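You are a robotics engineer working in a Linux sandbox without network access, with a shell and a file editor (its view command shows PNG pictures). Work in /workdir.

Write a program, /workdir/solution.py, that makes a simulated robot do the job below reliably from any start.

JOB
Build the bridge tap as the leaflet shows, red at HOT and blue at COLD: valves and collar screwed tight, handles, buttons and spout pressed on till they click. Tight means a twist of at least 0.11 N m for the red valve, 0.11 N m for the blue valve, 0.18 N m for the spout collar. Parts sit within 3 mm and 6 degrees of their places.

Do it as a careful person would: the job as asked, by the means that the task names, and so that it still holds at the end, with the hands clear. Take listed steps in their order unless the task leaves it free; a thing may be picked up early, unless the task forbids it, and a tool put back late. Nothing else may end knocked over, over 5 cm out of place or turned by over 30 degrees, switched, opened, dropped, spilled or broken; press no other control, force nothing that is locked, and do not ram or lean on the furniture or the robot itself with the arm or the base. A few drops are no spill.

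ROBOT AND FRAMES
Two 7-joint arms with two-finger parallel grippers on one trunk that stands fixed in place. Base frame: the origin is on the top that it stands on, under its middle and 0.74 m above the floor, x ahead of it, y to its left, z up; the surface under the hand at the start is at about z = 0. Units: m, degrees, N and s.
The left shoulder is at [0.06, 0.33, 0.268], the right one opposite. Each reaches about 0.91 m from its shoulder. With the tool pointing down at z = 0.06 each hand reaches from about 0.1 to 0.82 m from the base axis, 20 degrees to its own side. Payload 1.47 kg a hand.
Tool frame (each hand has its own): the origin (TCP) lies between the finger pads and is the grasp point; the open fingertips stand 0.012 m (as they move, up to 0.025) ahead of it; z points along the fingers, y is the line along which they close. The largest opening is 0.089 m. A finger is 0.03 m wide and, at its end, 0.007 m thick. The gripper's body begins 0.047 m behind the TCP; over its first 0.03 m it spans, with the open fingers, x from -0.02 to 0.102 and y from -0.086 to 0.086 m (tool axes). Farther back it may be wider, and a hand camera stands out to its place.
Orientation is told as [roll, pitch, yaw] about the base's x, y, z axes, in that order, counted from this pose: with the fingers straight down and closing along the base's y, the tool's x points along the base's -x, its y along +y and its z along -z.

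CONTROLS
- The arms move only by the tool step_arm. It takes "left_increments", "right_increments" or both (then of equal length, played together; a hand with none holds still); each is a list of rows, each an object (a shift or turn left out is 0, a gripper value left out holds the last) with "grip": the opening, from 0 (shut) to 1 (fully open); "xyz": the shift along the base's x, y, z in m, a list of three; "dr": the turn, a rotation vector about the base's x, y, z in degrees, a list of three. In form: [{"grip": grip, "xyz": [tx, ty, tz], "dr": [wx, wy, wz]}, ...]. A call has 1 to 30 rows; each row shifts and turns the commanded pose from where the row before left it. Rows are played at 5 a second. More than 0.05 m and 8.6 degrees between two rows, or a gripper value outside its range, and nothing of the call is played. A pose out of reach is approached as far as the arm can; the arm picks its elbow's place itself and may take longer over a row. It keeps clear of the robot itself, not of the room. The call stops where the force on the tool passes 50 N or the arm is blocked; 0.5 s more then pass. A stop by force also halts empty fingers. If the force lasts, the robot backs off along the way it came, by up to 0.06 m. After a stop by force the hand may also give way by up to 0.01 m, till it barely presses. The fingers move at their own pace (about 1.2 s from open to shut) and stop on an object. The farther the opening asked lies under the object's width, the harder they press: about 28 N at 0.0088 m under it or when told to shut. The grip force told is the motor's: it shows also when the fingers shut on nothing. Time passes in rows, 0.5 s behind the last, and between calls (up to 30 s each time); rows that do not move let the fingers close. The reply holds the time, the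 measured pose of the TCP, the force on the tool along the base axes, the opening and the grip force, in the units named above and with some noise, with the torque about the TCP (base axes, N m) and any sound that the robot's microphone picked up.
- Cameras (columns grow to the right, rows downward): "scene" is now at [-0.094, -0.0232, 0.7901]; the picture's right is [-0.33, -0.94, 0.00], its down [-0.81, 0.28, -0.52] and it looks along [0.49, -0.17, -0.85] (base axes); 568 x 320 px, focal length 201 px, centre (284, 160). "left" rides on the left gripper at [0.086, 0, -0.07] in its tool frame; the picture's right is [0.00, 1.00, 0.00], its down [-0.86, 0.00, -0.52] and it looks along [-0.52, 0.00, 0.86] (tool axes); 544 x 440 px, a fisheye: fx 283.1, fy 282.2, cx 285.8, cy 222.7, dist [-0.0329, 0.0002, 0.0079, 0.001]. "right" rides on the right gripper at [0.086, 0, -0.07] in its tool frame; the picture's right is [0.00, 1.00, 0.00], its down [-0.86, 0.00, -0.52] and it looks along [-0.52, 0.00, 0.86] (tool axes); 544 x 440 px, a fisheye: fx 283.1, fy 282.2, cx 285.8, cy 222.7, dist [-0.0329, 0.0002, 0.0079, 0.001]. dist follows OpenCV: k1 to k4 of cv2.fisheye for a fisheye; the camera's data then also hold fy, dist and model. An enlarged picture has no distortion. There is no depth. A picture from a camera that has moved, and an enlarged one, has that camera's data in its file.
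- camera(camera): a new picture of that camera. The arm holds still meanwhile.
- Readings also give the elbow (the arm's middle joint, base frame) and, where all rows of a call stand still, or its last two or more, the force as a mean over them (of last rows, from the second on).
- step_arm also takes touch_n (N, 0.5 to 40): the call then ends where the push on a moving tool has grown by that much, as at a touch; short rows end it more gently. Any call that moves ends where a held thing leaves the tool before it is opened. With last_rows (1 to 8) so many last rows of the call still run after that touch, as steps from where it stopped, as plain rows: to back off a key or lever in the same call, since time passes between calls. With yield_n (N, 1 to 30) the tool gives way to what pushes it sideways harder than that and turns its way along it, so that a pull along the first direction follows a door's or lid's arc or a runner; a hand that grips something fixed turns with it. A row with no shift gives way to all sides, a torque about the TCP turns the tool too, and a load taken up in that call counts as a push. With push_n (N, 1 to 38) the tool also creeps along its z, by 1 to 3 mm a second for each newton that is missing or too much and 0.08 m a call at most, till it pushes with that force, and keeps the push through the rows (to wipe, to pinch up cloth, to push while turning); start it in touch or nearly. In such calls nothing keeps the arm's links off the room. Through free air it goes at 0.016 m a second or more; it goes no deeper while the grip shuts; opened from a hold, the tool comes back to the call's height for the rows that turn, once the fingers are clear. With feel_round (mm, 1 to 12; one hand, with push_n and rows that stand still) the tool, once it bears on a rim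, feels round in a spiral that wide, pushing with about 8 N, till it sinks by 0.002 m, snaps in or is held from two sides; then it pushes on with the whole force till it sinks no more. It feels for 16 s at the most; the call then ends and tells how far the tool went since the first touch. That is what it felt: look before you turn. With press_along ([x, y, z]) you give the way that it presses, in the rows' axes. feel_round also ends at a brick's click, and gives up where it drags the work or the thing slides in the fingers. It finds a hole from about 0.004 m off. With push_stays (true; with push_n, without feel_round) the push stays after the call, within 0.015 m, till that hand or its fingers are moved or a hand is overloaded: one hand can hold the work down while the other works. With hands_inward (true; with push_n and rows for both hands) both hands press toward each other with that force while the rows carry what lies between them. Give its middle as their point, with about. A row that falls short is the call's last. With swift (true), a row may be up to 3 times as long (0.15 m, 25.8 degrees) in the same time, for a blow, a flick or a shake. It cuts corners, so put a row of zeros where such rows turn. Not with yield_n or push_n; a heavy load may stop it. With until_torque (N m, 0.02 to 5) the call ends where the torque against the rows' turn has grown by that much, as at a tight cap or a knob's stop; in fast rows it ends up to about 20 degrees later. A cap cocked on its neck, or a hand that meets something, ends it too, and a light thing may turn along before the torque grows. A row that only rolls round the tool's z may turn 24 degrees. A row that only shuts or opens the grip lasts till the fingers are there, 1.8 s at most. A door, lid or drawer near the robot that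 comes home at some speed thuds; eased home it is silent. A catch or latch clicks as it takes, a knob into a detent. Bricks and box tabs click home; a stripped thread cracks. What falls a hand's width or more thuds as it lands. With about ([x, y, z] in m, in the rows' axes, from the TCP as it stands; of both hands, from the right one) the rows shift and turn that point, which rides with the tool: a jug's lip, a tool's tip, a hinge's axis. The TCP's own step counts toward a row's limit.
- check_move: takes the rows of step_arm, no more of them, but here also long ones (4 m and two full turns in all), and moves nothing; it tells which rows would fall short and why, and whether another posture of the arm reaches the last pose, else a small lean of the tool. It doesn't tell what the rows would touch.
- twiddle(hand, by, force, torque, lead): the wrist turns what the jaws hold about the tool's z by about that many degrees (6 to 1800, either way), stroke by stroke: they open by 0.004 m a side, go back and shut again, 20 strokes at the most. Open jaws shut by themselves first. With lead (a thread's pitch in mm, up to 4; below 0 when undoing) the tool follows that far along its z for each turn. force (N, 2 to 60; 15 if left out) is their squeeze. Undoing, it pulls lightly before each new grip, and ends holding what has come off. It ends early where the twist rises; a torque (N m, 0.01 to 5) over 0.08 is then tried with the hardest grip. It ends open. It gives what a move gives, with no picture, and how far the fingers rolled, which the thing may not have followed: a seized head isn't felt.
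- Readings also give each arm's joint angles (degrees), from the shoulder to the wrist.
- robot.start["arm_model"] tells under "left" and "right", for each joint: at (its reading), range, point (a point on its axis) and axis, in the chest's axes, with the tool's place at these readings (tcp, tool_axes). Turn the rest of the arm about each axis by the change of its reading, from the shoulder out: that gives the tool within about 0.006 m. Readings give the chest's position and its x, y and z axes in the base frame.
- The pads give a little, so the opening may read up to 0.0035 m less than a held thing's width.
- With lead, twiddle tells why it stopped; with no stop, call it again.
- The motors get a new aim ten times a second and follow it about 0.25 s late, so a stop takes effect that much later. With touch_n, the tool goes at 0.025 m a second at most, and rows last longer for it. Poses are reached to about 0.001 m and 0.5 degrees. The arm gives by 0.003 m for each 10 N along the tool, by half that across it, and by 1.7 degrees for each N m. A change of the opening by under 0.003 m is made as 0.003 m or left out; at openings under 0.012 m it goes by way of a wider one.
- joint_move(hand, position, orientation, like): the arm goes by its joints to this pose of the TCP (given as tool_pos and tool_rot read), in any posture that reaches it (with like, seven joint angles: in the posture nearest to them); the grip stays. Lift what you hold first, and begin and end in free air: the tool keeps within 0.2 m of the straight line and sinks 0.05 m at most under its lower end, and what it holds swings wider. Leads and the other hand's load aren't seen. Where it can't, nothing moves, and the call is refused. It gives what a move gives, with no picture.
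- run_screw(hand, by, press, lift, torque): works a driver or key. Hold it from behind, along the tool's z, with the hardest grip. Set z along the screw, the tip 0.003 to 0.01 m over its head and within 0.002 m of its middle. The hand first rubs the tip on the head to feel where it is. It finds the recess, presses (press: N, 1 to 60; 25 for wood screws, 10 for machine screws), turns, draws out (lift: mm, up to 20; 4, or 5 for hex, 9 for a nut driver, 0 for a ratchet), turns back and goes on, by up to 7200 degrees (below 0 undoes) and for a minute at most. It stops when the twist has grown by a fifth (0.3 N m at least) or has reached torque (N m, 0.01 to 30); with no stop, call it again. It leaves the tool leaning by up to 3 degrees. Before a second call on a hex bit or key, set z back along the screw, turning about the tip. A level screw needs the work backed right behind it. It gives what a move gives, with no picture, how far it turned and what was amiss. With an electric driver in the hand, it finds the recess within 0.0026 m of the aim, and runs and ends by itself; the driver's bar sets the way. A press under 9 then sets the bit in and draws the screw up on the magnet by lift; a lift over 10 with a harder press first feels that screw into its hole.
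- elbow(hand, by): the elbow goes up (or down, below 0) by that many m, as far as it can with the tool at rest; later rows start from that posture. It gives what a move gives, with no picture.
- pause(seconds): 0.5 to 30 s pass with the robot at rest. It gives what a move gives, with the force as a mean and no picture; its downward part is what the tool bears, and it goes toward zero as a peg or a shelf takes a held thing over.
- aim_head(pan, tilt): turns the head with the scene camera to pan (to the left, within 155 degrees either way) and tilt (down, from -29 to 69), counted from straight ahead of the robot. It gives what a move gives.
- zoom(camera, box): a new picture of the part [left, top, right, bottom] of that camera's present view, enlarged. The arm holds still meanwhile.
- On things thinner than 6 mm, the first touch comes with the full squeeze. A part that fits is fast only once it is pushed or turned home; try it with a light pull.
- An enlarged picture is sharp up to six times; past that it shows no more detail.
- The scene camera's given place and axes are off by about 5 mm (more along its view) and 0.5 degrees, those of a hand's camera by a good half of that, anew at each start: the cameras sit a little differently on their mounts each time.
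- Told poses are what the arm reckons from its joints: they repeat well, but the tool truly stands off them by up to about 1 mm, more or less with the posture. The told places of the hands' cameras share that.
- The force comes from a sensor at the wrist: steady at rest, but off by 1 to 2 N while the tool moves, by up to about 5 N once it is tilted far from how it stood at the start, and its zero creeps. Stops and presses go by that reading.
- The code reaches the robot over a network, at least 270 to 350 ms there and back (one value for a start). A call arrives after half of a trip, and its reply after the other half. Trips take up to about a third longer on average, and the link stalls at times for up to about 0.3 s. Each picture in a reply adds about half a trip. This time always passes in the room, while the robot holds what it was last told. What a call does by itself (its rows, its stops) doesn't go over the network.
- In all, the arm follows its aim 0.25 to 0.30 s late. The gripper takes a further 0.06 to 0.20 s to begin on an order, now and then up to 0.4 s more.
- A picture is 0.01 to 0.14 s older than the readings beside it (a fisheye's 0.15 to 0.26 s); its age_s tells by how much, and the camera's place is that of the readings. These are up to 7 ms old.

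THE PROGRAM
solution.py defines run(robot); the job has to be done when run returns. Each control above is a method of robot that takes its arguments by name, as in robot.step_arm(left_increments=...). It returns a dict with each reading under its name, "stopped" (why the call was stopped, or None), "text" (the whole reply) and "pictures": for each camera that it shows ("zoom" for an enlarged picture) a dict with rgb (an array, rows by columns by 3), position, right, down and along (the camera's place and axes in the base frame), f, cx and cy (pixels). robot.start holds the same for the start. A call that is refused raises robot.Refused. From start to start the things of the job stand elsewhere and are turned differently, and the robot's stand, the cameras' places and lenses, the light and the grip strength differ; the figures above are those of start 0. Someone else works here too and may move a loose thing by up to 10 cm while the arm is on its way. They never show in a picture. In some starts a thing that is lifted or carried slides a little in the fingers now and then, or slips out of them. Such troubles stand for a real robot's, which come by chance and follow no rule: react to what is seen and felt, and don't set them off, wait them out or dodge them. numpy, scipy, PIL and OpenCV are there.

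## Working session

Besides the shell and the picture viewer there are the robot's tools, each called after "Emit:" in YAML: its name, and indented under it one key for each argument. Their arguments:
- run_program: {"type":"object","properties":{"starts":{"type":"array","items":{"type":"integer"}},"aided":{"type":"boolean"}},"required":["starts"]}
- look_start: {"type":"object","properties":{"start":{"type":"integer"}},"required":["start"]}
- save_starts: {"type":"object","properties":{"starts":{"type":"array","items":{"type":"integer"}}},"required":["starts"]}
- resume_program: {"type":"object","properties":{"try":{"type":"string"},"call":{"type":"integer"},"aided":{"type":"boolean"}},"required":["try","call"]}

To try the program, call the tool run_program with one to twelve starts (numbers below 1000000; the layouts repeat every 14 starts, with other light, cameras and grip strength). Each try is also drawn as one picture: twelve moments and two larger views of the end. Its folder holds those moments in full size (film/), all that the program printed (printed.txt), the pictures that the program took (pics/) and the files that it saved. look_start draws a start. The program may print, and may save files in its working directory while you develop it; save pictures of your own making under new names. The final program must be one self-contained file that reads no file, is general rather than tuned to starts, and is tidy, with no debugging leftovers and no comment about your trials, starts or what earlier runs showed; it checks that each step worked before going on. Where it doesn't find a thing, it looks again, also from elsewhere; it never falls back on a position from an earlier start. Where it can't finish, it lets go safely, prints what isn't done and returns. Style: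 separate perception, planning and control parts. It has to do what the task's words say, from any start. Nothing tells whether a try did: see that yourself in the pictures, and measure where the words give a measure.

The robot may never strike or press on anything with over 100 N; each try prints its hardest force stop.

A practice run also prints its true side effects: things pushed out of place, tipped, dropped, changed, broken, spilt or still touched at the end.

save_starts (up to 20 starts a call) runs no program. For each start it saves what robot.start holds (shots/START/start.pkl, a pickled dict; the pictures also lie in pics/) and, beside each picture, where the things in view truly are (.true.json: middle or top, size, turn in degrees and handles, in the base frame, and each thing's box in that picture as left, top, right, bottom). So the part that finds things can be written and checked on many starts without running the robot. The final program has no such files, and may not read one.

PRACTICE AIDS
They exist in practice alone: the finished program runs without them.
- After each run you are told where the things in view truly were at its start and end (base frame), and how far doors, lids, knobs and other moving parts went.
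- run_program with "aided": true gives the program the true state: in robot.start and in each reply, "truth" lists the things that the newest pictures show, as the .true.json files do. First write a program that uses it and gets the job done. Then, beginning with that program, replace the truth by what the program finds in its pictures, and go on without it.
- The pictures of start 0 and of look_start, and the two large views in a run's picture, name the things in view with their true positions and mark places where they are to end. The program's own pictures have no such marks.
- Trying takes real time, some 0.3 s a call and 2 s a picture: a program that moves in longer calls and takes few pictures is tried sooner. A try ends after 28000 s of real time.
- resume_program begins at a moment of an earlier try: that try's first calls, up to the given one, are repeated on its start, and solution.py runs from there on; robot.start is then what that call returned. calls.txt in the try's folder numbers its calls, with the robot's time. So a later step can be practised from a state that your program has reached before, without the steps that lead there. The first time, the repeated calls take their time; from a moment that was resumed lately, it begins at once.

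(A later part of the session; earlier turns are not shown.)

```bash
cd /workdir && for s in 4 5 11 3; do grep -B7 -m1 "not on its seat" runs/026_start$s/out.txt | sed 's/  */ /g' | cut -c1-130; echo; done; for s in 2 4 7; do grep -B3 -m1 "did not come between" runs/026_start$s/out.txt | sed 's/  */ /g' | cut -c1-130; n=$(grep -m1 "did not come between" runs/026_start$s/out.txt | awk '{print $NF}'); grep "^$((n-1)) " runs/026_start$s/moves.txt | sed 's/  */ /g' | cut -c1-230; done; grep -h "picked gap" runs/026_start*/out.txt | awk '$4>0.039 && $4<0.05 {printf "%s ", $4}'
```

```text
 167.8 held 22 [-0.2 0.0 0.3][-0.6 -0.4 -0.3] 0.74
 167.8 align 22 [-2.8 -1.1] -> [229.0 38.8] yaw -0.10 rise 0.5 share 0.98
 169.4 held 23 [-0.0 -0.0 0.1][-0.7 -0.2 -0.2] 0.71
 169.4 align 23 [0.1 -0.1] -> [229.1 38.7] yaw -0.10 rise 0.5 share 0.99
 173.5 lower r steps 0 foot [229.1 39.5 107.9] off [0.4 -0.7 -0.1] F [ 0.9 -2.4 1.3]
 178.1 align 24 [-0.3 0.2] -> [228.8 39.0] yaw -0.10 rise 0.4 share 0.84
 178.1 on_seat 24 None 0.75 0.77
 178.1 TROUBLE the red valve at HOT is not on its seat ['install', 'bring', 'insert', 'check'] call 103

 291.5 held 39 [0.0 -0.0 0.0][0.6 0.3 0.2] 0.69
 291.5 align 39 [-2.2 -1.6] -> [228.6 -241.4] yaw 0.20 rise 1.7 share 0.99
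 293.4 held 40 [0.1 0.0 -0.0][-0.0 -0.1 -0.0] 0.73
 293.4 align 40 [-0.1 -0.3] -> [228.5 -241.6] yaw 0.21 rise 1.6 share 1.00
 299.2 lower r steps 1 foot [229.2 -240.8 110.6] off [-1.1 -0.0 2.6] F [-1.5 -0.6 0.2]
 303.8 align 41 [-0.0 0.0] -> [228.5 -241.6] yaw 0.21 rise 1.5 share 0.96
 303.8 on_seat 41 None 0.73 0.74
 303.8 TROUBLE the blue valve at COLD is not on its seat ['install', 'bring', 'insert', 'check'] call 179

 342.2 held 36 [0.1 0.0 -0.0][-0.0 -0.0 0.0] 0.78
 342.2 align 36 [-2.3 -1.8] -> [227.6 -341.4] yaw 0.10 rise 0.6 share 1.00
 344.0 held 37 [0.0 0.0 -0.0][0.1 0.0 0.0] 0.76
 344.0 align 37 [0.2 0.9] -> [227.8 -340.5] yaw 0.10 rise 0.8 share 0.98
 351.2 lower r steps 2 foot [228.9 -340.4 108.3] off [-0.8 0.8 0.3] F [-0.4 0.8 -0.1]
 355.9 align 38 [0.3 0.2] -> [228.1 -340.4] yaw 0.09 rise 1.0 share 0.94
 355.9 on_seat 38 None 0.75 0.78
 355.9 TROUBLE the blue valve at COLD is not on its seat ['install', 'bring', 'insert', 'check'] call 203

 189.6 align 26 [1.1 -1.0] -> [275.4 -234.3] yaw 45.13 rise 0.5 share 0.70
 191.7 held 27 [0.0 0.0 -0.1][0.2 -0.1 -0.0] 0.76
 191.7 align 27 [-0.1 -0.3] -> [275.3 -234.6] yaw 45.12 rise 0.5 share 0.68
 195.8 lower r steps 0 foot [275.7 -233.8 107.3] off [-0.8 0.5 -0.7] F [-1.9 1.4 0.8]
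 197.3 heard thud F [-0.1, -0.5, -0.5]
 200.8 align 28 [0.1 -0.3] -> [275.4 -234.9] yaw 45.13 rise -0.2 share 0.61
 200.8 on_seat 28 None 0.13 0.81
 200.8 TROUBLE the red valve at HOT is not on its seat ['install', 'bring', 'insert', 'check'] call 116

 969.8 plan [382.1 34.1 11.0] left direct cost 1.8 gap 57.5 lean 30/30 0.4s
 990.1 view 74 0.7s cross handle 1.69 | missing 
 990.1 again [-2.2 -1.4 0.0][0.0 0.0 -0.1]
1000.6 TROUBLE the cross handle did not come between the fingers as it should ['install', 'bring', 'pick'] call 567
566 997.9 step l (1, {'grip': 0.0}) | [0.3889, 0.0238, 0.0363] [0.1, -29.6, 134.6] lag [2.3 -2.1 7.8][-0.3 -0.2 -0.1] F [-1.1, 0.6, 15.0] M [0.1, 0.07, -0.02] 0.0224 24.6 [ 41. 35. 2. 101. -2. 74. -1.] 
 618.8 plan [191.6 392.6 11.0] right direct cost 2.1 gap 57.5 lean 30/30 0.2s
 627.6 view 55 0.5s cross handle 1.57 | missing 
 627.6 again [-0.1 0.3 0.0][0.0 0.0 0.1]
 635.8 TROUBLE the cross handle did not come between the fingers as it should ['install', 'bring', 'pick'] call 372
371 633.9 step r (1, {'grip': 0.0}) | [0.198, 0.3799, 0.0463] [0.1, 29.7, -62.0] lag [2.0 -4.5 17.8][-0.2 -0.2 -0.2] F [0.2, -0.7, -0.2] M [0.1, -0.03, 0.0] 0.0 22.5 [ 57. 53. 25. 83. 5. 26. -53.] 
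1061.6 plan [279.5 103.3 11.0] left direct cost 1.9 gap 57.5 lean 30/30 0.5s
1083.2 view 78 1.0s cross handle 1.68 | missing 
1083.2 again [-3.9 -0.5 0.0][0.0 0.0 -0.1]
1093.3 TROUBLE the cross handle did not come between the fingers as it should ['install', 'bring', 'pick'] call 640
639 1090.7 step l (1, {'grip': 0.0}) | [0.2821, 0.0929, 0.0357] [-0.3, -30.0, 126.4] lag [0.8 -2.2 7.2][0.2 -0.2 -0.1] F [-3.3, 2.4, 21.8] M [0.12, 0.12, 0.01] 0.0236 21.1 [ 45. 16. 4. 131. -4. 62. -2.] 
0.0444 0.0447 0.042 0.0441 0.0456 0.0407 0.044 0.0444 0.0441 0.0448 0.0416 0.044 0.044 0.0447 0.0444 0.0412 0.044 0.0456 0.0418 0.0448 0.0448 0.042 0.0449 0.0439 0.0403 0.0444 0.0439 0.0415 
```

```bash
cd /workdir && cat > mv.sh <<'EOF'
#!/bin/bash
# mv.sh run_start from to : compact moves
awk -v a=$2 -v b=$3 '$1>=a && $1<=b' /workdir/runs/$1/moves.txt | sed -E "s/'//g; s/, dr: \[-?0.0, -?0.0, -?0.0\]//; s/\[ *-?[0-9]+\. +-?[0-9]+\..*\] +(stopped|$|snap|thud)/\1/; s/, /,/g; s/0\.([0-9])/.\1/g; s/  */ /g; s/stopped in row/ROW/; s/ hand\)//; s/the force on the tool//" | cut -c1-${W:-230}
EOF
chmod +x mv.sh; ./mv.sh 026_start4 369 372; ./mv.sh 026_start7 637 640; ./mv.sh 026_start2 564 566; grep -h "plan" runs/026_start*/out.txt | grep "gap 57.5\|gap 52.5" | awk '{print $(NF-1)}' | sort | uniq -c
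```

```text
369 629.7 step r (1,{xyz: [-.0,.0003,-.0],dr: [.0,.0,.0906]}) | [.2024,.3725,.0769] [.1,29.7,-62.0] lag [.3 -.5 .1][-.2 -.2 -.2] F [.2,-.6,-.4] M [.1,-.02,.0] .058 .1 
370 632.0 step r (10,{xyz: [-.0006,.0011,-.0048]}) {touch_n: 7} | [.1982,.3799,.046] [.1,29.7,-62.0] lag [2.2 -4.5 17.5][-.2 -.2 -.2] F [.1,-.7,-.2] M [.09,-.05,.0] .058 .1 
371 633.9 step r (1,{grip: .0}) | [.198,.3799,.0463] [.1,29.7,-62.0] lag [2.0 -4.5 17.8][-.2 -.2 -.2] F [.2,-.7,-.2] M [.1,-.03,.0] .0 22.5 
372 635.8 step r (1,{grip: .6475}) | [.1981,.38,.0465] [.1,29.7,-62.0] lag [2.1 -4.4 18.0][-.2 -.2 -.2] F [.3,-.7,-.4] M [.11,-.01,.01] .0577 .1 
637 1085.7 step l (1,{xyz: [-.004,-.0006,.0],dr: [.0,.0,-.1433]}) | [.2889,.0852,.0765] [-.2,-29.9,126.4] lag [-.0 .5 -.3][.0 -.2 -.1] F [-.1,.0,.3] M [-.01,-.02,.0] .0571 .1 
638 1088.5 step l (10,{xyz: [-.0008,.001,-.0048]}) {touch_n: 7} | [.2803,.0944,.0284] [-.2,-29.9,126.4] lag [-1.0 -.7 -.1][.0 -.2 -.1] F [-.2,-.1,.4] M [-.01,-.04,-.01] .0571 .1 
639 109.7 step l (1,{grip: .0}) | [.2821,.0929,.0357] [-.3,-3.0,126.4] lag [.8 -2.2 7.2][.2 -.2 -.1] F [-3.3,2.4,21.8] M [.12,.12,.01] .0236 21.1 
640 1093.3 step l (1,{grip: .6475}) | [.2827,.0924,.0375] [-.1,-3.2,126.3] lag [1.4 -2.7 9.0][.2 .0 -.1] F [-.3,-.1,.3] M [.0,-.04,-.02] .0571 .1 
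564 992.5 step l (1,{xyz: [-.0022,-.0014,-.0],dr: [-.0,.0,-.0869]}) | [.3959,.0168,.0766] [.1,-3.0,134.7] lag [.2 .1 -.2][-.1 .1 -.0] F [.1,.1,-.2] M [.01,.0,.02] .0573 .0 
565 995.4 step l (10,{xyz: [-.0009,.0009,-.0048]}) {touch_n: 7} | [.3871,.0253,.0285] [.1,-3.1,134.7] lag [.5 -.6 -.0][.0 .1 -.0] F [.0,.0,.2] M [.01,-.01,.02] .0573 .1 
566 997.9 step l (1,{grip: .0}) | [.3889,.0238,.0363] [.1,-29.6,134.6] lag [2.3 -2.1 7.8][-.3 -.2 -.1] F [-1.1,.6,15.0] M [.1,.07,-.02] .0224 24.6 
     11 0/0
      6 15/15
      6 30/30
```

```bash
cd /workdir && sed -i 's|s/0\\.(\[0-9\])/.\\1/g|s/\\b0\\.([0-9])/.\\1/g|' mv.sh && ./mv.sh 026_start3 110 115; grep -A12 -m1 "thud" runs/026_start3/out.txt | sed 's/  */ /g' | cut -c1-150; export OMP_NUM_THREADS=1; python3 rp.py 026_start3 25 27 28 026_start2 $(grep -B4 -m1 "thud" runs/026_start2/out.txt | grep -o "held [0-9]*" | tail -n1 | cut -d' ' -f2) $(grep -A2 -m1 "thud" runs/026_start2/out.txt | grep -o "align [0-9]*" | cut -d' ' -f2);  grep -B14 -A3 -m1 "thud" runs/026_start2/out.txt | sed 's/  */ /g' | cut -c1-130
```

```text
111 193.5 step r (1,{xyz: [-.0001,-.0004,-.0002],dr: [-.1067,-.0117,.1986]}) | [.2736,-.2154,.1583] [-17.5,89.4,78.0] lag [.1 .4 .8][.2 -.1 -.0] F [-.2,-.5,-1.4] M [-.12,-.08,.05] .0275 27.9 
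112 195.8 step r (7,{xyz: [.0,.0,-.0029]}) {touch_n: 3} | [.2738,-.2151,.1375] [-21.3,89.3,74.3] lag [.3 .7 .4][.3 -.2 .1] F [1.0,1.5,-.6] M [-.13,-.11,.12] .0275 28.1 
113 197.3 step r (1,{grip: .4482}) | [.2735,-.2161,.1372] [-22.6,89.9,73.0] lag [-.0 -.3 .1][-.3 -.0 .1] F [-.1,-.5,-.5] M [-.09,-.07,.05] .0403 .0 thud 
114 199.4 step r (6,{xyz: [-.0003,.0029,.003]}) {touch_n: 7} | [.2724,-.1984,.1555] [-18.6,89.8,77.0] lag [.5 -.2 .7][-.2 -.1 .1] F [.0,-.7,-.5] M [-.09,-.08,.03] .0403 .0 
115 200.8 step r (2,{xyz: [-.0008,.0088,.0089]}) | [.2701,-.1807,.1735] [-14.6,89.8,81.0] lag [-.1 -.0 .9][-.2 -.0 .1] F [.0,-.7,-.8] M [-.13,-.08,.02] .0403 .0 
 197.3 heard thud F [-0.1, -0.5, -0.5]
 200.8 align 28 [0.1 -0.3] -> [275.4 -234.9] yaw 45.13 rise -0.2 share 0.61
 200.8 on_seat 28 None 0.13 0.81
 200.8 TROUBLE the red valve at HOT is not on its seat ['install', 'bring', 'insert', 'check'] call 116
 224.2 align 29 [0.2 0.9] -> [275.6 -234.1] yaw 45.15 rise -0.6 share 0.66
 224.2 on_seat 29 None 0.13 0.72
 233.2 view 30 0.8s valve block 1.73, cross handle 1.56, blue valve 1.60, blue button 1.75, red button 1.78 | missing ['red valve']
 244.9 view (31, 32, 33, 34) 1.5s spout block 1.56, valve shroud 1.84, valve shroud 1.80, spout collar 1.79, red button 1.96, red valve 1.63, cross ha
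 260.7 view 35 0.6s red valve 1.68, nylon bush 1.68 | missing 
 260.7 plan [307.9 -559.0 12.1] right direct cost 2.2 gap 39.8 lean 0/90 0.9s
 270.3 view 36 0.6s red valve 1.75 | missing 
 270.3 again [0.5 -0.7 0.1][0.2 -0.1 0.2]
 279.2 held 37 [1.0 0.1 -0.0][-0.2 -0.1 0.1] 0.75
1257.6 again [0.7 -1.4 0.0][0.0 0.0 0.0]
1266.0 held 96 [-4.8 0.1 2.4][-0.0 -10.5 -0.0] 0.40
1266.0 picked gap 0.02 28.3
1270.2 REFUSED joint_move was refused: it found no way there; nothing moved
1272.6 REFUSED joint_move was refused: it found no way there; nothing moved
1281.7 held 97 [5.4 -0.0 -0.1][0.0 -6.7 -0.0] 0.28
1281.7 align 97 [0.4 -0.6] -> [231.0 -339.5] yaw 0.12 rise -0.1 share 0.65
1283.6 held 98 [9.2 0.0 2.5][-0.0 7.1 0.0] 0.43
1283.6 align 98 [0.0 0.1] -> [231.1 -339.4] yaw 0.13 rise -0.1 share 0.56
1285.4 held 99 [7.0 0.2 6.9][-0.1 2.8 0.1] 0.41
1285.4 align 99 [-0.5 0.6] -> [230.5 -338.8] yaw 0.12 rise -1.0 share 0.48
1287.3 held 100 [12.2 0.0 0.9][-0.0 10.7 0.0] 0.39
1287.3 align 100 [0.3 -0.3] -> [230.8 -339.1] yaw 0.13 rise -0.4 share 0.64
1291.2 lower r steps 0 foot [230.6 -339.1 166.9] off [-0.1 0.2 -1.6] F [ 0.4 -0.2 0.2]
1292.7 heard thud F [0.7, -0.1, 1.0]
1295.8 align 101 [-0.1 -0.2] -> [230.7 -339.3] yaw 0.17 rise -0.5 share 0.67
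1295.8 on_seat 101 None 0.26 0.55
1295.8 TROUBLE the blue index button at COLD is not on its seat ['install', 'bring', 'insert', 'check'] call 747
```

View /workdir/m.png

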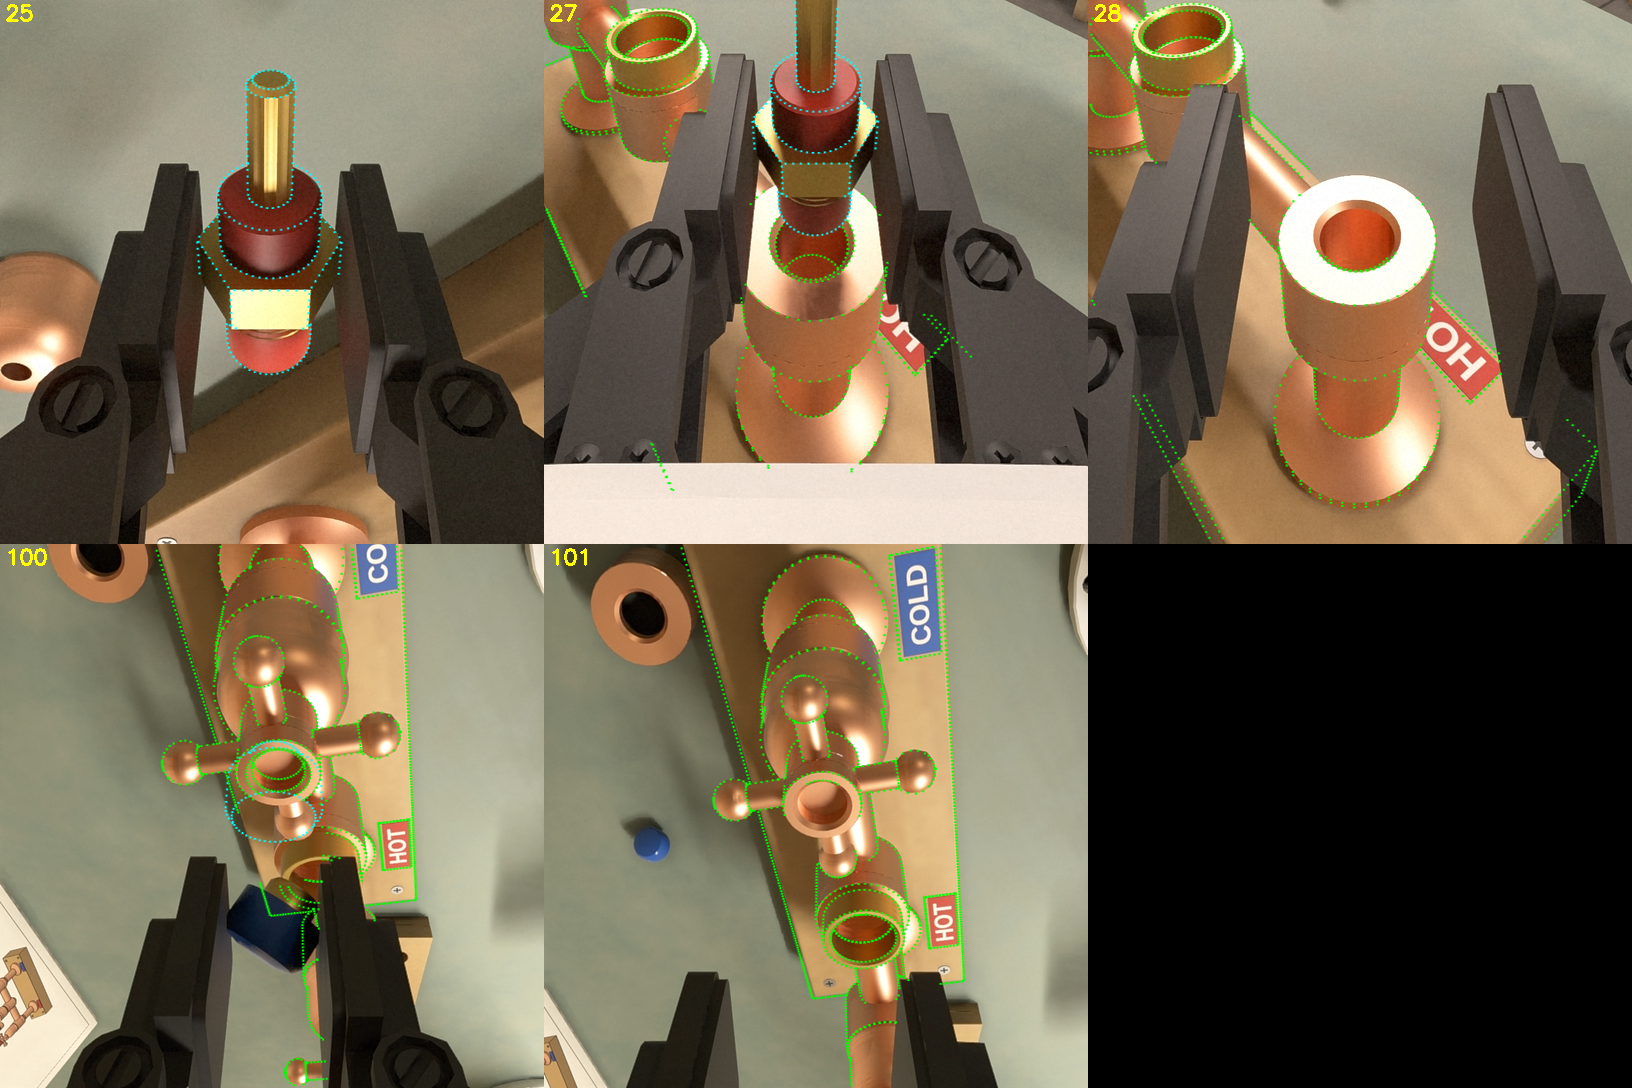

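```bash
cd /workdir && sed -n '/===== swan/,$p' runs/026_start6/out.txt | head -n 17 | sed 's/  */ /g' | cut -c1-130; ./mv.sh 026_start6 708 721 | cut -c1-190; sed -n '/===== swan/,$p' runs/026_start3/out.txt | head -n 16 | sed 's/  */ /g' | cut -c1-130;  sed -n '/===== swan/,$p' runs/026_start1/out.txt | grep -v "view" | sed 's/  */ /g' | cut -c1-130 | sed -n '8,22p'
```

```text
1198.0 ===== swan neck spout call 686
1204.5 view 93 0.2s spout 1.60 | missing 
1204.5 plan [383.9 -394.6 92.6] right direct cost 0.8 gap 34.0 lean 1/0 3.7s
1223.3 view 94 0.4s spout 1.78 | missing 
1223.3 again [-1.2 1.3 0.1][0.6 -0.1 0.1]
1231.7 held 95 [-4.6 0.1 0.2][-0.1 0.5 -0.1] 0.85
1231.7 picked gap 0.0221 27.7
1240.1 held 96 [28.2 0.0 7.5][-0.0 14.0 -0.1] 0.62
1240.1 align 96 [1.7 0.9] -> [231.9 -49.1] yaw 0.15 rise 0.0 share 0.81
1241.9 held 97 [29.0 -0.2 2.3][0.1 13.5 -0.0] 0.64
1241.9 align 97 [0.0 0.1] -> [231.9 -49.0] yaw 0.18 rise -0.0 share 0.91
1243.8 held 98 [1.3 0.2 -7.8][-0.1 3.1 -0.0] 0.32
1243.8 align 98 [-0.6 -0.8] -> [231.3 -49.8] yaw 0.21 rise 0.9 share 0.84
1249.2 lower r steps 0 foot [230.4 -50.5 115.8] off [-0.9 -0.7 -0.7] F [ 0.1 -0.2 0. ]
1253.5 NO CLICK [179.8 -49.6 277.4] [ 0.4 0.4 -1.6]
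1256.8 heard thud, thud F [0.5, 0.2, 0.3]
1258.0 align 99 [0.5 0.1] -> [231.8 -49.8] yaw 0.21 rise 1.1 share 0.77
708 1238.6 step r (1,{}) | [.2058,-.0496,.3431] [.0,-.3,-.2] lag [.1 .2 -.1][.1 -.0 .0] F [.4,.3,-1.6] M [-.03,.02,.01] .0221 27.5 
709 1240.1 step r (3,{xyz: [.0,.0,-.004]}) {touch_n: 7} | [.2059,-.0498,.3313] [.0,-.3,-.2] lag [.2 -.0 .1][.1 -.0 .0] F [.4,.2,-1.4] M [-.02,.01,.01] .0221 27.4 
711 1241.9 step r (2,{xyz: [-.006,.0006,-.0031],dr: [-.0475,-7.011,-.0113]}) | [.1938,-.0485,.3253] [-.2,-14.4,-.3] lag [.0 .2 .3][-.1 -.1 -.1] F [.4,.3,-1.7] M [-.03,.05,.01] .0221 28.5 
713 1243.8 step r (2,{xyz: [-.0067,.0,.001],dr: [.0054,-6.7421,.0171]}) | [.1812,-.0486,.3268] [-.2,-27.6,-.3] lag [.9 -.0 -.2][-.1 .2 -.1] F [.3,.5,-1.7] M [-.05,.08,-.01] .0221 27.9 
715 1245.4 step r (1,{xyz: [-.0006,-.0008,.001],dr: [.0,.0,.037]}) | [.1792,-.0494,.3276] [-.2,-27.5,-.2] lag [-.5 -.0 -.4][-.1 .3 -.1] F [.2,.5,-1.6] M [-.05,.08,-.02] .0221 27.9 
716 1249.2 step r (15,{xyz: [.0,.0,-.0028]}) {touch_n: 3} | [.1796,-.0494,.2858] [-.3,-27.5,-.2] lag [-.1 -.0 -.1][-.2 .3 -.1] F [.3,.3,-1.6] M [-.03,.1,-.01] .0221 27.8 
717 1250.7 step r (3,{xyz: [.0,-.0,-.003]}) | [.1797,-.0491,.2829] [-.2,-27.5,-.2] lag [.0 .3 -.0][-.1 .3 -.1] F [.5,.3,-1.6] M [-.02,.11,.0] .0221 28.3 
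718 1252.1 step r (3,{xyz: [.0,-.0,-.003]}) | [.1798,-.0494,.2799] [-.2,-27.5,-.2] lag [.1 .0 -.0][-.1 .3 -.1] F [.2,.4,-1.5] M [-.02,.07,.0] .0221 28.0 
719 1253.5 step r (3,{xyz: [.0,-.0,-.003]}) | [.1798,-.0496,.2774] [-.2,-27.5,-.2] lag [.1 -.1 .5][-.1 .3 -.1] F [.4,.4,-1.6] M [-.03,.09,-.01] .0221 27.8 
720 1255.0 step r (1,{grip: .3829}) | [.1798,-.0495,.2775] [-.2,-27.5,-.2] lag [.1 -.0 .6][-.1 .3 -.1] F [.5,.4,.2] M [-.04,.09,-.01] .0343 .1 
721 1256.8 step r (5,{xyz: [-.0012,.0,.0049]}) {touch_n: 7} | [.1738,-.0493,.3017] [-.2,-27.5,-.2] lag [.1 .1 .5][-.1 .3 -.1] F [.5,.2,.3] M [-.01,.1,.0] .0343 .1 thud,thud 
1554.6 ===== swan neck spout call 875
1562.2 view 124 0.3s spout 1.57 | missing 
1562.2 plan [615.6 -561.1 92.0] right direct cost 0.7 gap 34.0 lean 13/15 2.1s
1569.5 view 125 0.4s spout 1.69 | missing 
1569.5 again [0.4 0.1 0.0][0.2 0.1 0.1]
1578.7 held 126 [-8.8 0.2 -9.6][0.1 -6.9 -0.1] 0.89
1578.7 picked gap 0.022 27.9
1586.1 held 127 [-0.3 -0.1 1.3][0.0 1.0 0.0] 0.83
1586.1 align 127 [1.0 2.4] -> [338.4 -295.4] yaw 45.14 rise 0.1 share 0.46
1588.0 held 128 [1.2 -0.1 1.2][0.0 0.9 -0.0] 0.75
1588.0 align 128 [-0.1 -0.7] -> [338.3 -296.1] yaw 45.12 rise 2.6 share 0.70
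1606.1 STUCK r steps 9 foot [339.2 -296.1 148.7] off [0.6 -0.6 32.2] F [ 0.3 -0.1 6.7]
1609.2 held 129 [1.3 0.1 0.3][0.0 -0.1 -0.1] 1.00
1609.2 align 129 [0.5 0.3] -> [338.8 -295.9] yaw 45.10 rise 0.2 share 0.63
1627.4 STUCK r steps 9 foot [339.6 -295.3 148.8] off [1.0 -0.2 32.3] F [ 0.4 -0.3 6.3]
1630.4 held 130 [0.3 -0.1 0.1][0.0 0.1 0.0] 1.00
1072.2 plan [215.8 -469.0 92.8] right direct cost 1.4 gap 34.0 lean 29/30 4.1s
1085.1 again [0.2 -0.1 -0.0][-0.2 0.2 -2.9]
1094.4 held 94 [-11.4 0.8 4.4][-0.3 -3.4 0.2] 0.24
1094.4 picked gap 0.0221 28.5
1101.7 held 95 [12.5 -0.3 0.3][0.1 3.1 -0.1] 0.22
1101.7 align 95 [-2.1 1.5] -> [227.7 -48.9] yaw -0.10 rise 0.2 share 0.74
1103.7 held 96 [10.3 0.5 -21.0][-0.2 9.9 0.1] 0.33
1103.7 align 96 [0.1 -0.0] -> [227.8 -48.9] yaw -0.09 rise 0.3 share 0.78
1121.5 STUCK r steps 9 foot [227.7 -47.5 124.6] off [0.1 -1.4 8.1] F [ 0.3 -0.5 -0.1]
1123.8 held 97 [11.0 0.7 -1.8][-0.2 3.4 0.2] 0.28
1123.8 align 97 [-0.5 0.1] -> [227.3 -48.8] yaw -0.08 rise 0.3 share 0.80
1141.6 STUCK r steps 9 foot [227.3 -48.0 124.3] off [0.0 -0.8 7.8] F [-0.2 -0.5 0.1]
1143.9 held 98 [10.1 0.8 -23.2][-0.2 10.1 0.2] 0.39
1143.9 align 98 [0.4 -0.1] -> [227.7 -48.9] yaw -0.08 rise 0.2 share 0.77
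1161.6 STUCK r steps 9 foot [228.5 -48.0 124.5] off [-0.8 -0.9 8.0] F [ 0.1 -0.3 0.1]
```

```bash
cd /workdir && export OMP_NUM_THREADS=1; python3 rp.py 026_start6 95 96 97 026_start3 127 129 026_start1 95
```

```text
(no output)
```

View /workdir/m.png

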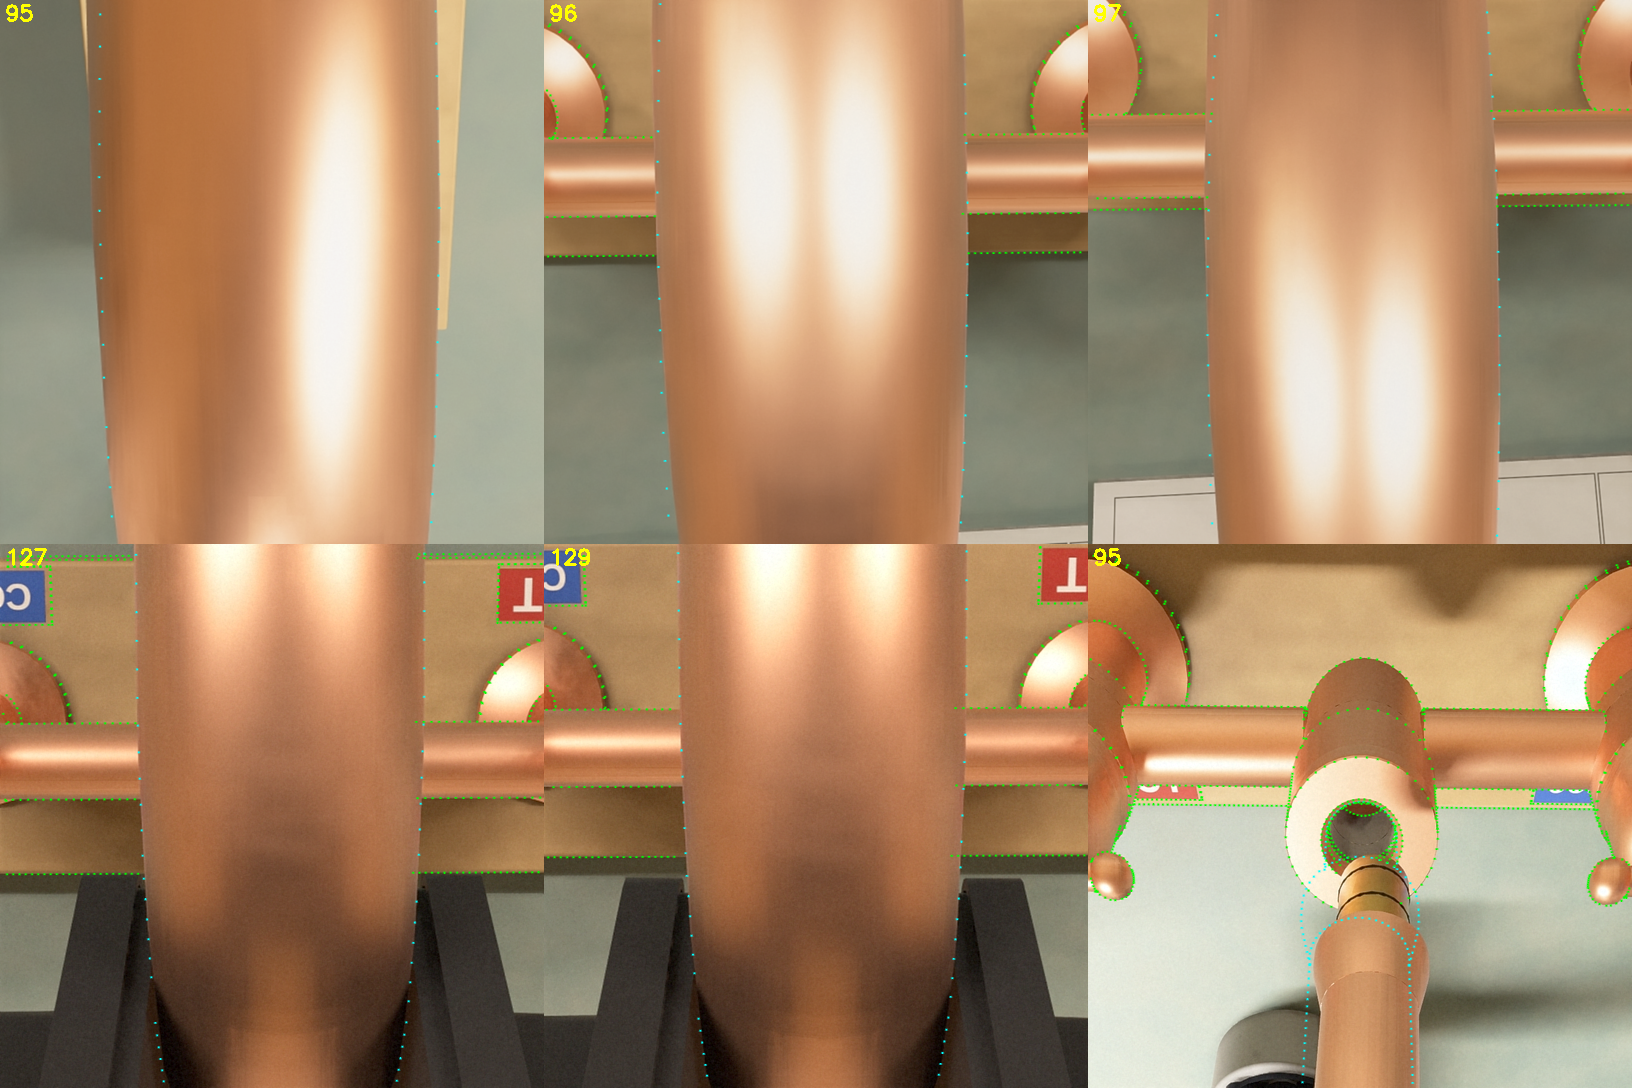

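```bash
cd /workdir && for s in 0 4 5 7 11; do echo "-- $s"; sed -n '/===== swan/,$p' runs/026_start$s/out.txt | grep -E "plan|held|lower|pressed|CLICK|on_seat|heard" | sed 's/  */ /g' | cut -d' ' -f2- | cut -c1-100; done; echo; sed -n '/===== red index/,/===== blue index/p' runs/026_start4/out.txt | grep -E "lower|pressed|CLICK|on_seat|heard|align" | sed 's/  */ /g' | cut -c1-100;  ./mv.sh 026_start4 486 498 | cut -c1-170
```

```text
-- 0
plan [720.0 -425.4 91.7] right direct cost 0.7 gap 34.0 lean 13/15 2.7s
held 116 [9.9 -1.4 -0.8][0.6 0.6 -0.1] 0.87
held 117 [0.2 -0.0 -1.7][0.1 0.1 0.1] 0.89
held 118 [0.1 -0.1 0.1][0.0 0.0 0.0] 0.91
lower r steps 0 foot [340.3 -296.7 116.5] off [-0.5 -0.4 -0.0] F [ 0.2 -0.2 1.8]
heard snap F [-3.9, 1.5, 26.4]
pressed [321.4 -315.0 277.1] [-0.1 0.3 0.9]
on_seat 119 [0.0 -0.0 -0.6][0.3 -0.3 1.4] 0.72 0.13
-- 4
plan [362.0 -432.6 92.4] right direct cost 0.8 gap 34.0 lean 2/0 4.0s
held 103 [0.7 -1.6 3.6][0.6 0.1 -0.1] 0.74
held 104 [0.6 -0.3 -0.9][0.2 0.2 0.1] 0.68
held 105 [0.7 -0.0 -2.9][0.1 0.5 0.1] 0.90
lower r steps 0 foot [230.1 -50.6 116.6] off [0.5 -0.6 0.1] F [ 0.3 -0.9 1.9]
heard snap F [0.0, -4.7, 27.4]
pressed [212.4 -49.9 277.9] [ 1. -2.1 -0.3]
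on_seat 106 [0.0 -0.0 1.0][0.2 -0.2 5.5] 0.68 0.19
-- 5
plan [261.3 -578.9 91.9] right direct cost 1.1 gap 34.0 lean 2/0 3.0s
held 101 [2.3 1.4 -1.5][-0.5 1.0 -0.0] 0.92
held 102 [0.0 0.1 0.3][-0.1 0.1 -0.0] 0.94
held 103 [-0.1 0.1 0.1][-0.0 -0.0 0.0] 0.92
lower r steps 0 foot [228.5 -150.3 117.2] off [0.2 -0.2 0.7] F [-0.1 0.1 2.5]
heard snap F [1.8, -3.0, 22.8]
pressed [212.6 -150.4 278.8] [ 0.1 0. -2.6]
on_seat 104 [-0.0 0.0 -1.3][-0.0 -0.2 -4.0] 0.72 0.15
-- 7
plan [370.4 -633.7 91.9] right direct cost 2.3 gap 34.0 lean 17/15 7.7s
held 127 [2.0 0.1 3.0][-0.0 0.2 0.0] 0.32
held 128 [-0.9 1.8 -0.2][-0.7 0.1 -0.2] 0.94
held 129 [0.6 0.0 -1.2][-0.0 0.2 -0.1] 0.98
lower r steps 5 foot [231.5 -248.0 118.2] off [0.5 -0.1 1.7] F [-0.2 1.2 7.2]
heard snap F [-0.1, -2.6, 27.5]
pressed [209.1 -250.1 278.1] [ 5.6 -3.2 0.7]
on_seat 130 [0.0 0.1 -0.0][0.0 0.1 1.6] 0.72 0.14
-- 11
plan [256.7 -685.6 91.8] right direct cost 1.2 gap 34.0 lean 13/15 3.6s
held 118 [0.8 0.8 -0.9][-0.5 0.5 -0.0] 0.90
held 119 [0.0 0.2 0.2][-0.1 0.1 -0.0] 0.88
held 120 [0.0 0.0 0.1][-0.0 0.0 -0.0] 0.88
lower r steps 0 foot [228.1 -249.5 116.8] off [-0.3 0.6 0.3] F [0.2 0.2 2.2]
heard snap F [1.2, -4.8, 19.5]
pressed [214.4 -250.3 276.9] [ 0.3 -0.3 0.5]
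on_seat 121 [0.0 -0.1 -0.6][-0.0 0.1 11.0] 0.67 0.15

 789.0 align 68 [0.6 -0.4] -> [231.1 40.9] yaw 0.05 rise -0.3 share 0.83
 790.9 align 69 [0.4 -0.2] -> [231.4 40.7] yaw 0.06 rise -0.2 share 0.80
 794.9 lower l steps 0 foot [231.4 40.9 169.5] off [0.1 -0.2 1.0] F [ 0.5 -0.2 0.9]
 799.4 align 70 [-0.0 -0.1] -> [231.4 40.6] yaw 0.06 rise -0.3 share 0.72
 799.4 on_seat 70 [-0.0 0.0 -1.0][-0.1 -0.0 -0.0] 0.65 0.24
 804.1 align 71 [0.1 0.1] -> [231.5 40.7] yaw 0.05 rise -0.1 share 0.73
 804.1 on_seat 71 [-0.0 0.0 -1.9][-0.1 0.0 0.0] 0.65 0.22
 833.0 NO CLICK [231.6 40.2 212.6] [ 1.3 -0.6 1.6]
 834.5 align 72 [0.2 -0.1] -> [231.7 40.6] yaw 0.05 rise 0.1 share 0.68
 834.5 on_seat 72 [-0.0 0.0 -1.0][-0.1 -0.1 -0.0] 0.64 0.22
 844.2 align 73 [-0.2 -0.9] -> [231.5 39.8] yaw 0.05 rise 0.1 share 0.69
 844.2 on_seat 73 [0.0 -0.0 -0.6][0.0 0.0 -0.0] 0.65 0.25
 849.2 align 74 [-0.3 0.4] -> [231.2 40.2] yaw 0.05 rise -0.5 share 0.63
 849.2 on_seat 74 [0.1 -0.0 -0.6][0.0 0.1 -0.0] 0.64 0.26
 878.2 NO CLICK [234.1 39.8 210.4] [ 0.5 0.4 -0.8]
 880.5 align 75 [0.1 -0.1] -> [231.3 40.0] yaw 0.04 rise -0.4 share 0.64
 880.5 on_seat 75 [-0.1 -0.0 0.3][-0.1 -0.3 0.0] 0.88 0.13
 889.9 align 76 [0.1 -0.2] -> [231.4 39.8] yaw 0.03 rise -0.6 share 0.59
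 889.9 on_seat 76 [-0.1 -0.0 0.2][-0.2 -0.3 0.0] 0.87 0.14
 895.1 align 77 [-0.2 0.1] -> [231.2 40.0] yaw 0.03 rise -0.5 share 0.65
 895.1 on_seat 77 [-0.1 -0.0 0.3][-0.1 -0.3 0.0] 0.87 0.14
 908.0 heard snap F [-1.3, 3.8, 18.9]
 909.5 pressed [231.7 39.8 207.2] [ 0.7 0.2 -0.3]
 911.0 align 78 [-0.0 -0.1] -> [231.1 39.8] yaw 0.03 rise -0.5 share 0.64
 911.0 on_seat 78 [0.1 0.0 -0.7][-0.3 0.0 -0.0] 0.89 0.12
486 815.3 step l (3,{xyz: [-.0003,.0003,-.0015]}) | [.2322,.0401,.2118] [.5,.5,-179.7] lag [1.4 -2.2 9.9][-.5 -.5 .2] F [-.7,3.4,16.6] M [.06,.09,-.01] .0 22.4 
487 816.8 step l (3,{xyz: [-.0002,.0005,-.0015]}) | [.2323,.0402,.2118] [.7,.6,-179.7] lag [1.6 -2.5 11.4][-.7 -.6 .2] F [-1.0,2.0,17.9] M [.04,.1,.0] .0 21.8 
488 818.3 step l (3,{xyz: [-.0002,.0003,-.0015]}) | [.2323,.0402,.2118] [.7,.6,-179.7] lag [1.8 -2.8 12.9][-.7 -.6 .2] F [-2.2,3.7,21.7] M [.06,.13,.0] .0 22.3 
489 819.8 step l (3,{xyz: [-.0004,.0005,-.0015]}) | [.2322,.0401,.2118] [.7,.7,-179.7] lag [2.1 -3.4 14.4][-.7 -.7 .2] F [-.5,4.1,23.1] M [.06,.08,-.02] .0 21.7 
490 821.2 step l (3,{xyz: [-.0001,.0006,-.0015]}) | [.2322,.0402,.2117] [.9,.8,-179.7] lag [2.3 -3.8 15.8][-.9 -.8 .2] F [-1.3,3.4,26.6] M [.07,.12,.0] .0 22.0 
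491 822.8 step l (3,{xyz: [-.0003,.0005,-.0015]}) | [.2322,.0402,.2117] [.9,.8,-179.7] lag [2.5 -4.3 17.3][-.9 -.8 .2] F [-2.0,4.3,28.7] M [.08,.12,.0] .0 22.6 
492 824.2 step l (3,{xyz: [-.0004,.0006,-.0015]}) | [.2322,.0404,.2117] [1.1,1.0,-179.8] lag [2.9 -4.7 18.8][-1.1 -1.0 .1] F [-.8,3.5,31.1] M [.08,.06,-.04] .0 22.5 
493 825.7 step l (3,{xyz: [-.0002,.0005,-.0015]}) | [.2323,.0404,.2116] [1.1,1.0,-179.8] lag [3.2 -5.2 20.2][-1.1 -1.0 .1] F [-1.3,4.2,33.2] M [.11,.09,-.06] .0 22.4 
494 827.1 step l (3,{xyz: [-.0003,.0006,-.0015]}) | [.2323,.0404,.2116] [1.3,1.0,-179.8] lag [3.4 -5.7 21.7][-1.3 -1.0 .1] F [-1.9,3.0,34.5] M [.05,.13,-.04] .0 21.6 
495 828.6 step l (3,{xyz: [-.0003,.0004,-.0015]}) | [.2322,.0404,.2116] [1.4,1.2,-179.7] lag [3.6 -6.2 23.2][-1.4 -1.2 .2] F [-.9,4.2,37.7] M [.1,.1,-.04] .0 22.0 
496 830.0 step l (3,{xyz: [-.0002,.0006,-.0015]}) | [.2322,.0404,.2116] [1.6,1.2,-179.7] lag [3.8 -6.7 24.7][-1.6 -1.2 .2] F [-2.2,3.8,41.1] M [.09,.11,-.01] .0 21.8 
497 831.5 step l (3,{xyz: [-.0004,.0005,-.0015]}) | [.2322,.0404,.2115] [1.6,1.2,-179.7] lag [4.2 -7.2 26.1][-1.6 -1.2 .2] F [-2.8,4.9,43.1] M [.06,.13,-.02] .0 22.0 
498 833.0 step l (3,{xyz: [.0042,-.0072,.0261]}) | [.2316,.0402,.2126] [.1,.2,-179.7] lag [-.6 -.2 1.1][-.1 -.2 .2] F [1.3,-.6,1.6] M [-.04,.05,-.01] .0 22.4 
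```

```bash
cd /workdir && export OMP_NUM_THREADS=1; grep -h -E "^.{7}  held" runs/026_start4/out.txt | sed -n '/held 6[5-9]/p'; sed -n '/===== red index/,/===== blue index/p' runs/026_start3/out.txt | grep -E "lower|held|plan|on_seat" | sed 's/  */ /g' | cut -c1-100 | head -n 8; sed -n '/===== blue index/,$p' runs/026_start10/out.txt | grep -E "lower|held|plan|on_seat|heard" | sed 's/  */ /g' | cut -c1-100 | head -n 9; ./mv.sh 026_start10 558 564 | cut -c1-200;  python3 rp.py 026_start4 69 70 75 -p; cp m.png m1.png; python3 rp.py 026_start4 69 70 75; python3 -c "
import cv2,numpy as np
cv2.imwrite('m.png',np.vstack([cv2.imread('m1.png'),cv2.imread('m.png')]))"
```

```text
 781.6   held 67 [-2.2 -0.1 0.7][-0.0 -0.2 0.0] 0.66
 789.0   held 68 [-0.4 -0.1 0.2][0.0 -0.4 0.0] 0.68
 790.9   held 69 [-1.1 -0.0 0.9][-0.0 -0.5 0.0] 0.65
1118.5 plan [313.7 -72.9 7.8] left direct cost 0.8 gap 31.0 lean 0/0 0.9s
1144.6 held 90 [-3.8 0.1 2.5][0.0 -3.6 -0.0] 0.75
1151.6 held 91 [-0.3 0.0 0.3][-0.0 0.2 -0.0] 0.70
1153.8 held 92 [-0.1 0.0 0.1][-0.0 0.2 -0.0] 0.68
1158.1 lower l steps 0 foot [276.2 -234.4 168.4] off [-0.1 0.4 -0.1] F [ 0.8 -0.5 0.9]
1163.2 on_seat 93 [-0.0 -0.0 -1.0][-0.0 -0.1 0.0] 0.62 0.25
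1168.4 on_seat 94 [-0.0 -0.0 -1.2][0.0 -0.1 0.0] 0.60 0.25
1203.5 on_seat 95 [0.1 -0.0 -0.6][0.0 0.1 -0.0] 0.66 0.28
 848.3 plan [355.8 251.6 7.8] left direct cost 1.1 gap 31.0 lean 0/0 1.7s
 865.2 held 74 [-0.9 -0.0 0.9][0.0 -0.2 -0.0] 0.71
 876.0 held 75 [-1.0 0.0 1.0][0.0 -0.5 -0.0] 0.74
 877.8 held 76 [-0.9 -0.0 0.8][0.0 -0.5 0.0] 0.73
 895.2 lower l steps 9 foot [231.4 -140.6 168.6] off [0.2 0.9 0.1] F [-0.8 -0.5 7.8]
 901.4 on_seat 77 [0.1 -0.0 1.4][0.0 0.1 0.0] 0.65 0.30
 906.2 on_seat 78 [0.1 -0.0 1.5][0.0 0.1 0.0] 0.67 0.29
 917.4 heard snap F [1.3, 0.5, 0.6]
 928.8 on_seat 79 [-0.1 0.0 -0.8][-0.1 -0.1 0.0] 0.86 0.12
558 910.1 step l (5,{xyz: [.0,.0,-.0026]}) {touch_n: 4} | [.2313,-.1396,.2113] [-.1,.2,-120.0] lag [.2 .3 8.5][.2 -.0 -.1] F [1.9,.8,2.5] M [-.01,.16,-.01] .0 23.0 ROW 5 (left:  changed by as much as 
559 911.6 step l (3,{xyz: [.0001,.0001,-.003]}) | [.2328,-.1399,.2107] [.0,.2,-120.0] lag [1.6 -.1 2.4][.2 -.1 -.1] F [3.3,2.1,5.3] M [-.01,.11,-.02] .0 22.9 
560 913.0 step l (3,{xyz: [.0003,.0003,-.003]}) | [.234,-.14,.2101] [.3,.0,-119.9] lag [2.6 -.5 4.8][-.1 -.3 -.0] F [4.2,1.4,7.8] M [-.05,.1,.0] .0 22.8 
561 914.5 step l (3,{xyz: [.0004,.0002,-.003]}) | [.2348,-.1405,.2095] [.4,-.1,-119.9] lag [2.9 -1.1 7.2][-.3 -.3 -.0] F [4.1,3.1,12.3] M [-.01,.15,-.03] .0 22.2 
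562 916.0 step l (3,{xyz: [.0004,.0004,-.0015]}) | [.2362,-.1406,.2095] [.5,-.1,-119.8] lag [3.9 -1.6 8.7][-.3 -.4 .1] F [6.1,2.7,13.4] M [.0,.16,-.02] .0 23.1 
563 917.4 step l (3,{xyz: [.0007,.0004,-.0015]}) | [.2373,-.1398,.2092] [.6,-.1,-119.8] lag [4.3 -1.2 9.9][-.4 -.5 .1] F [1.3,.5,.6] M [-.09,.19,.0] .0 22.6 snap ROW 3 (left:  passed its limit at 50 N
564 919.2 step l (5,{}) | [.2374,-.1399,.2096] [.8,-.2,-119.8] lag [4.4 -1.3 10.3][-.6 -.6 .1] F [1.0,.3,.7] M [-.05,.14,.0] .0 22.9 
```

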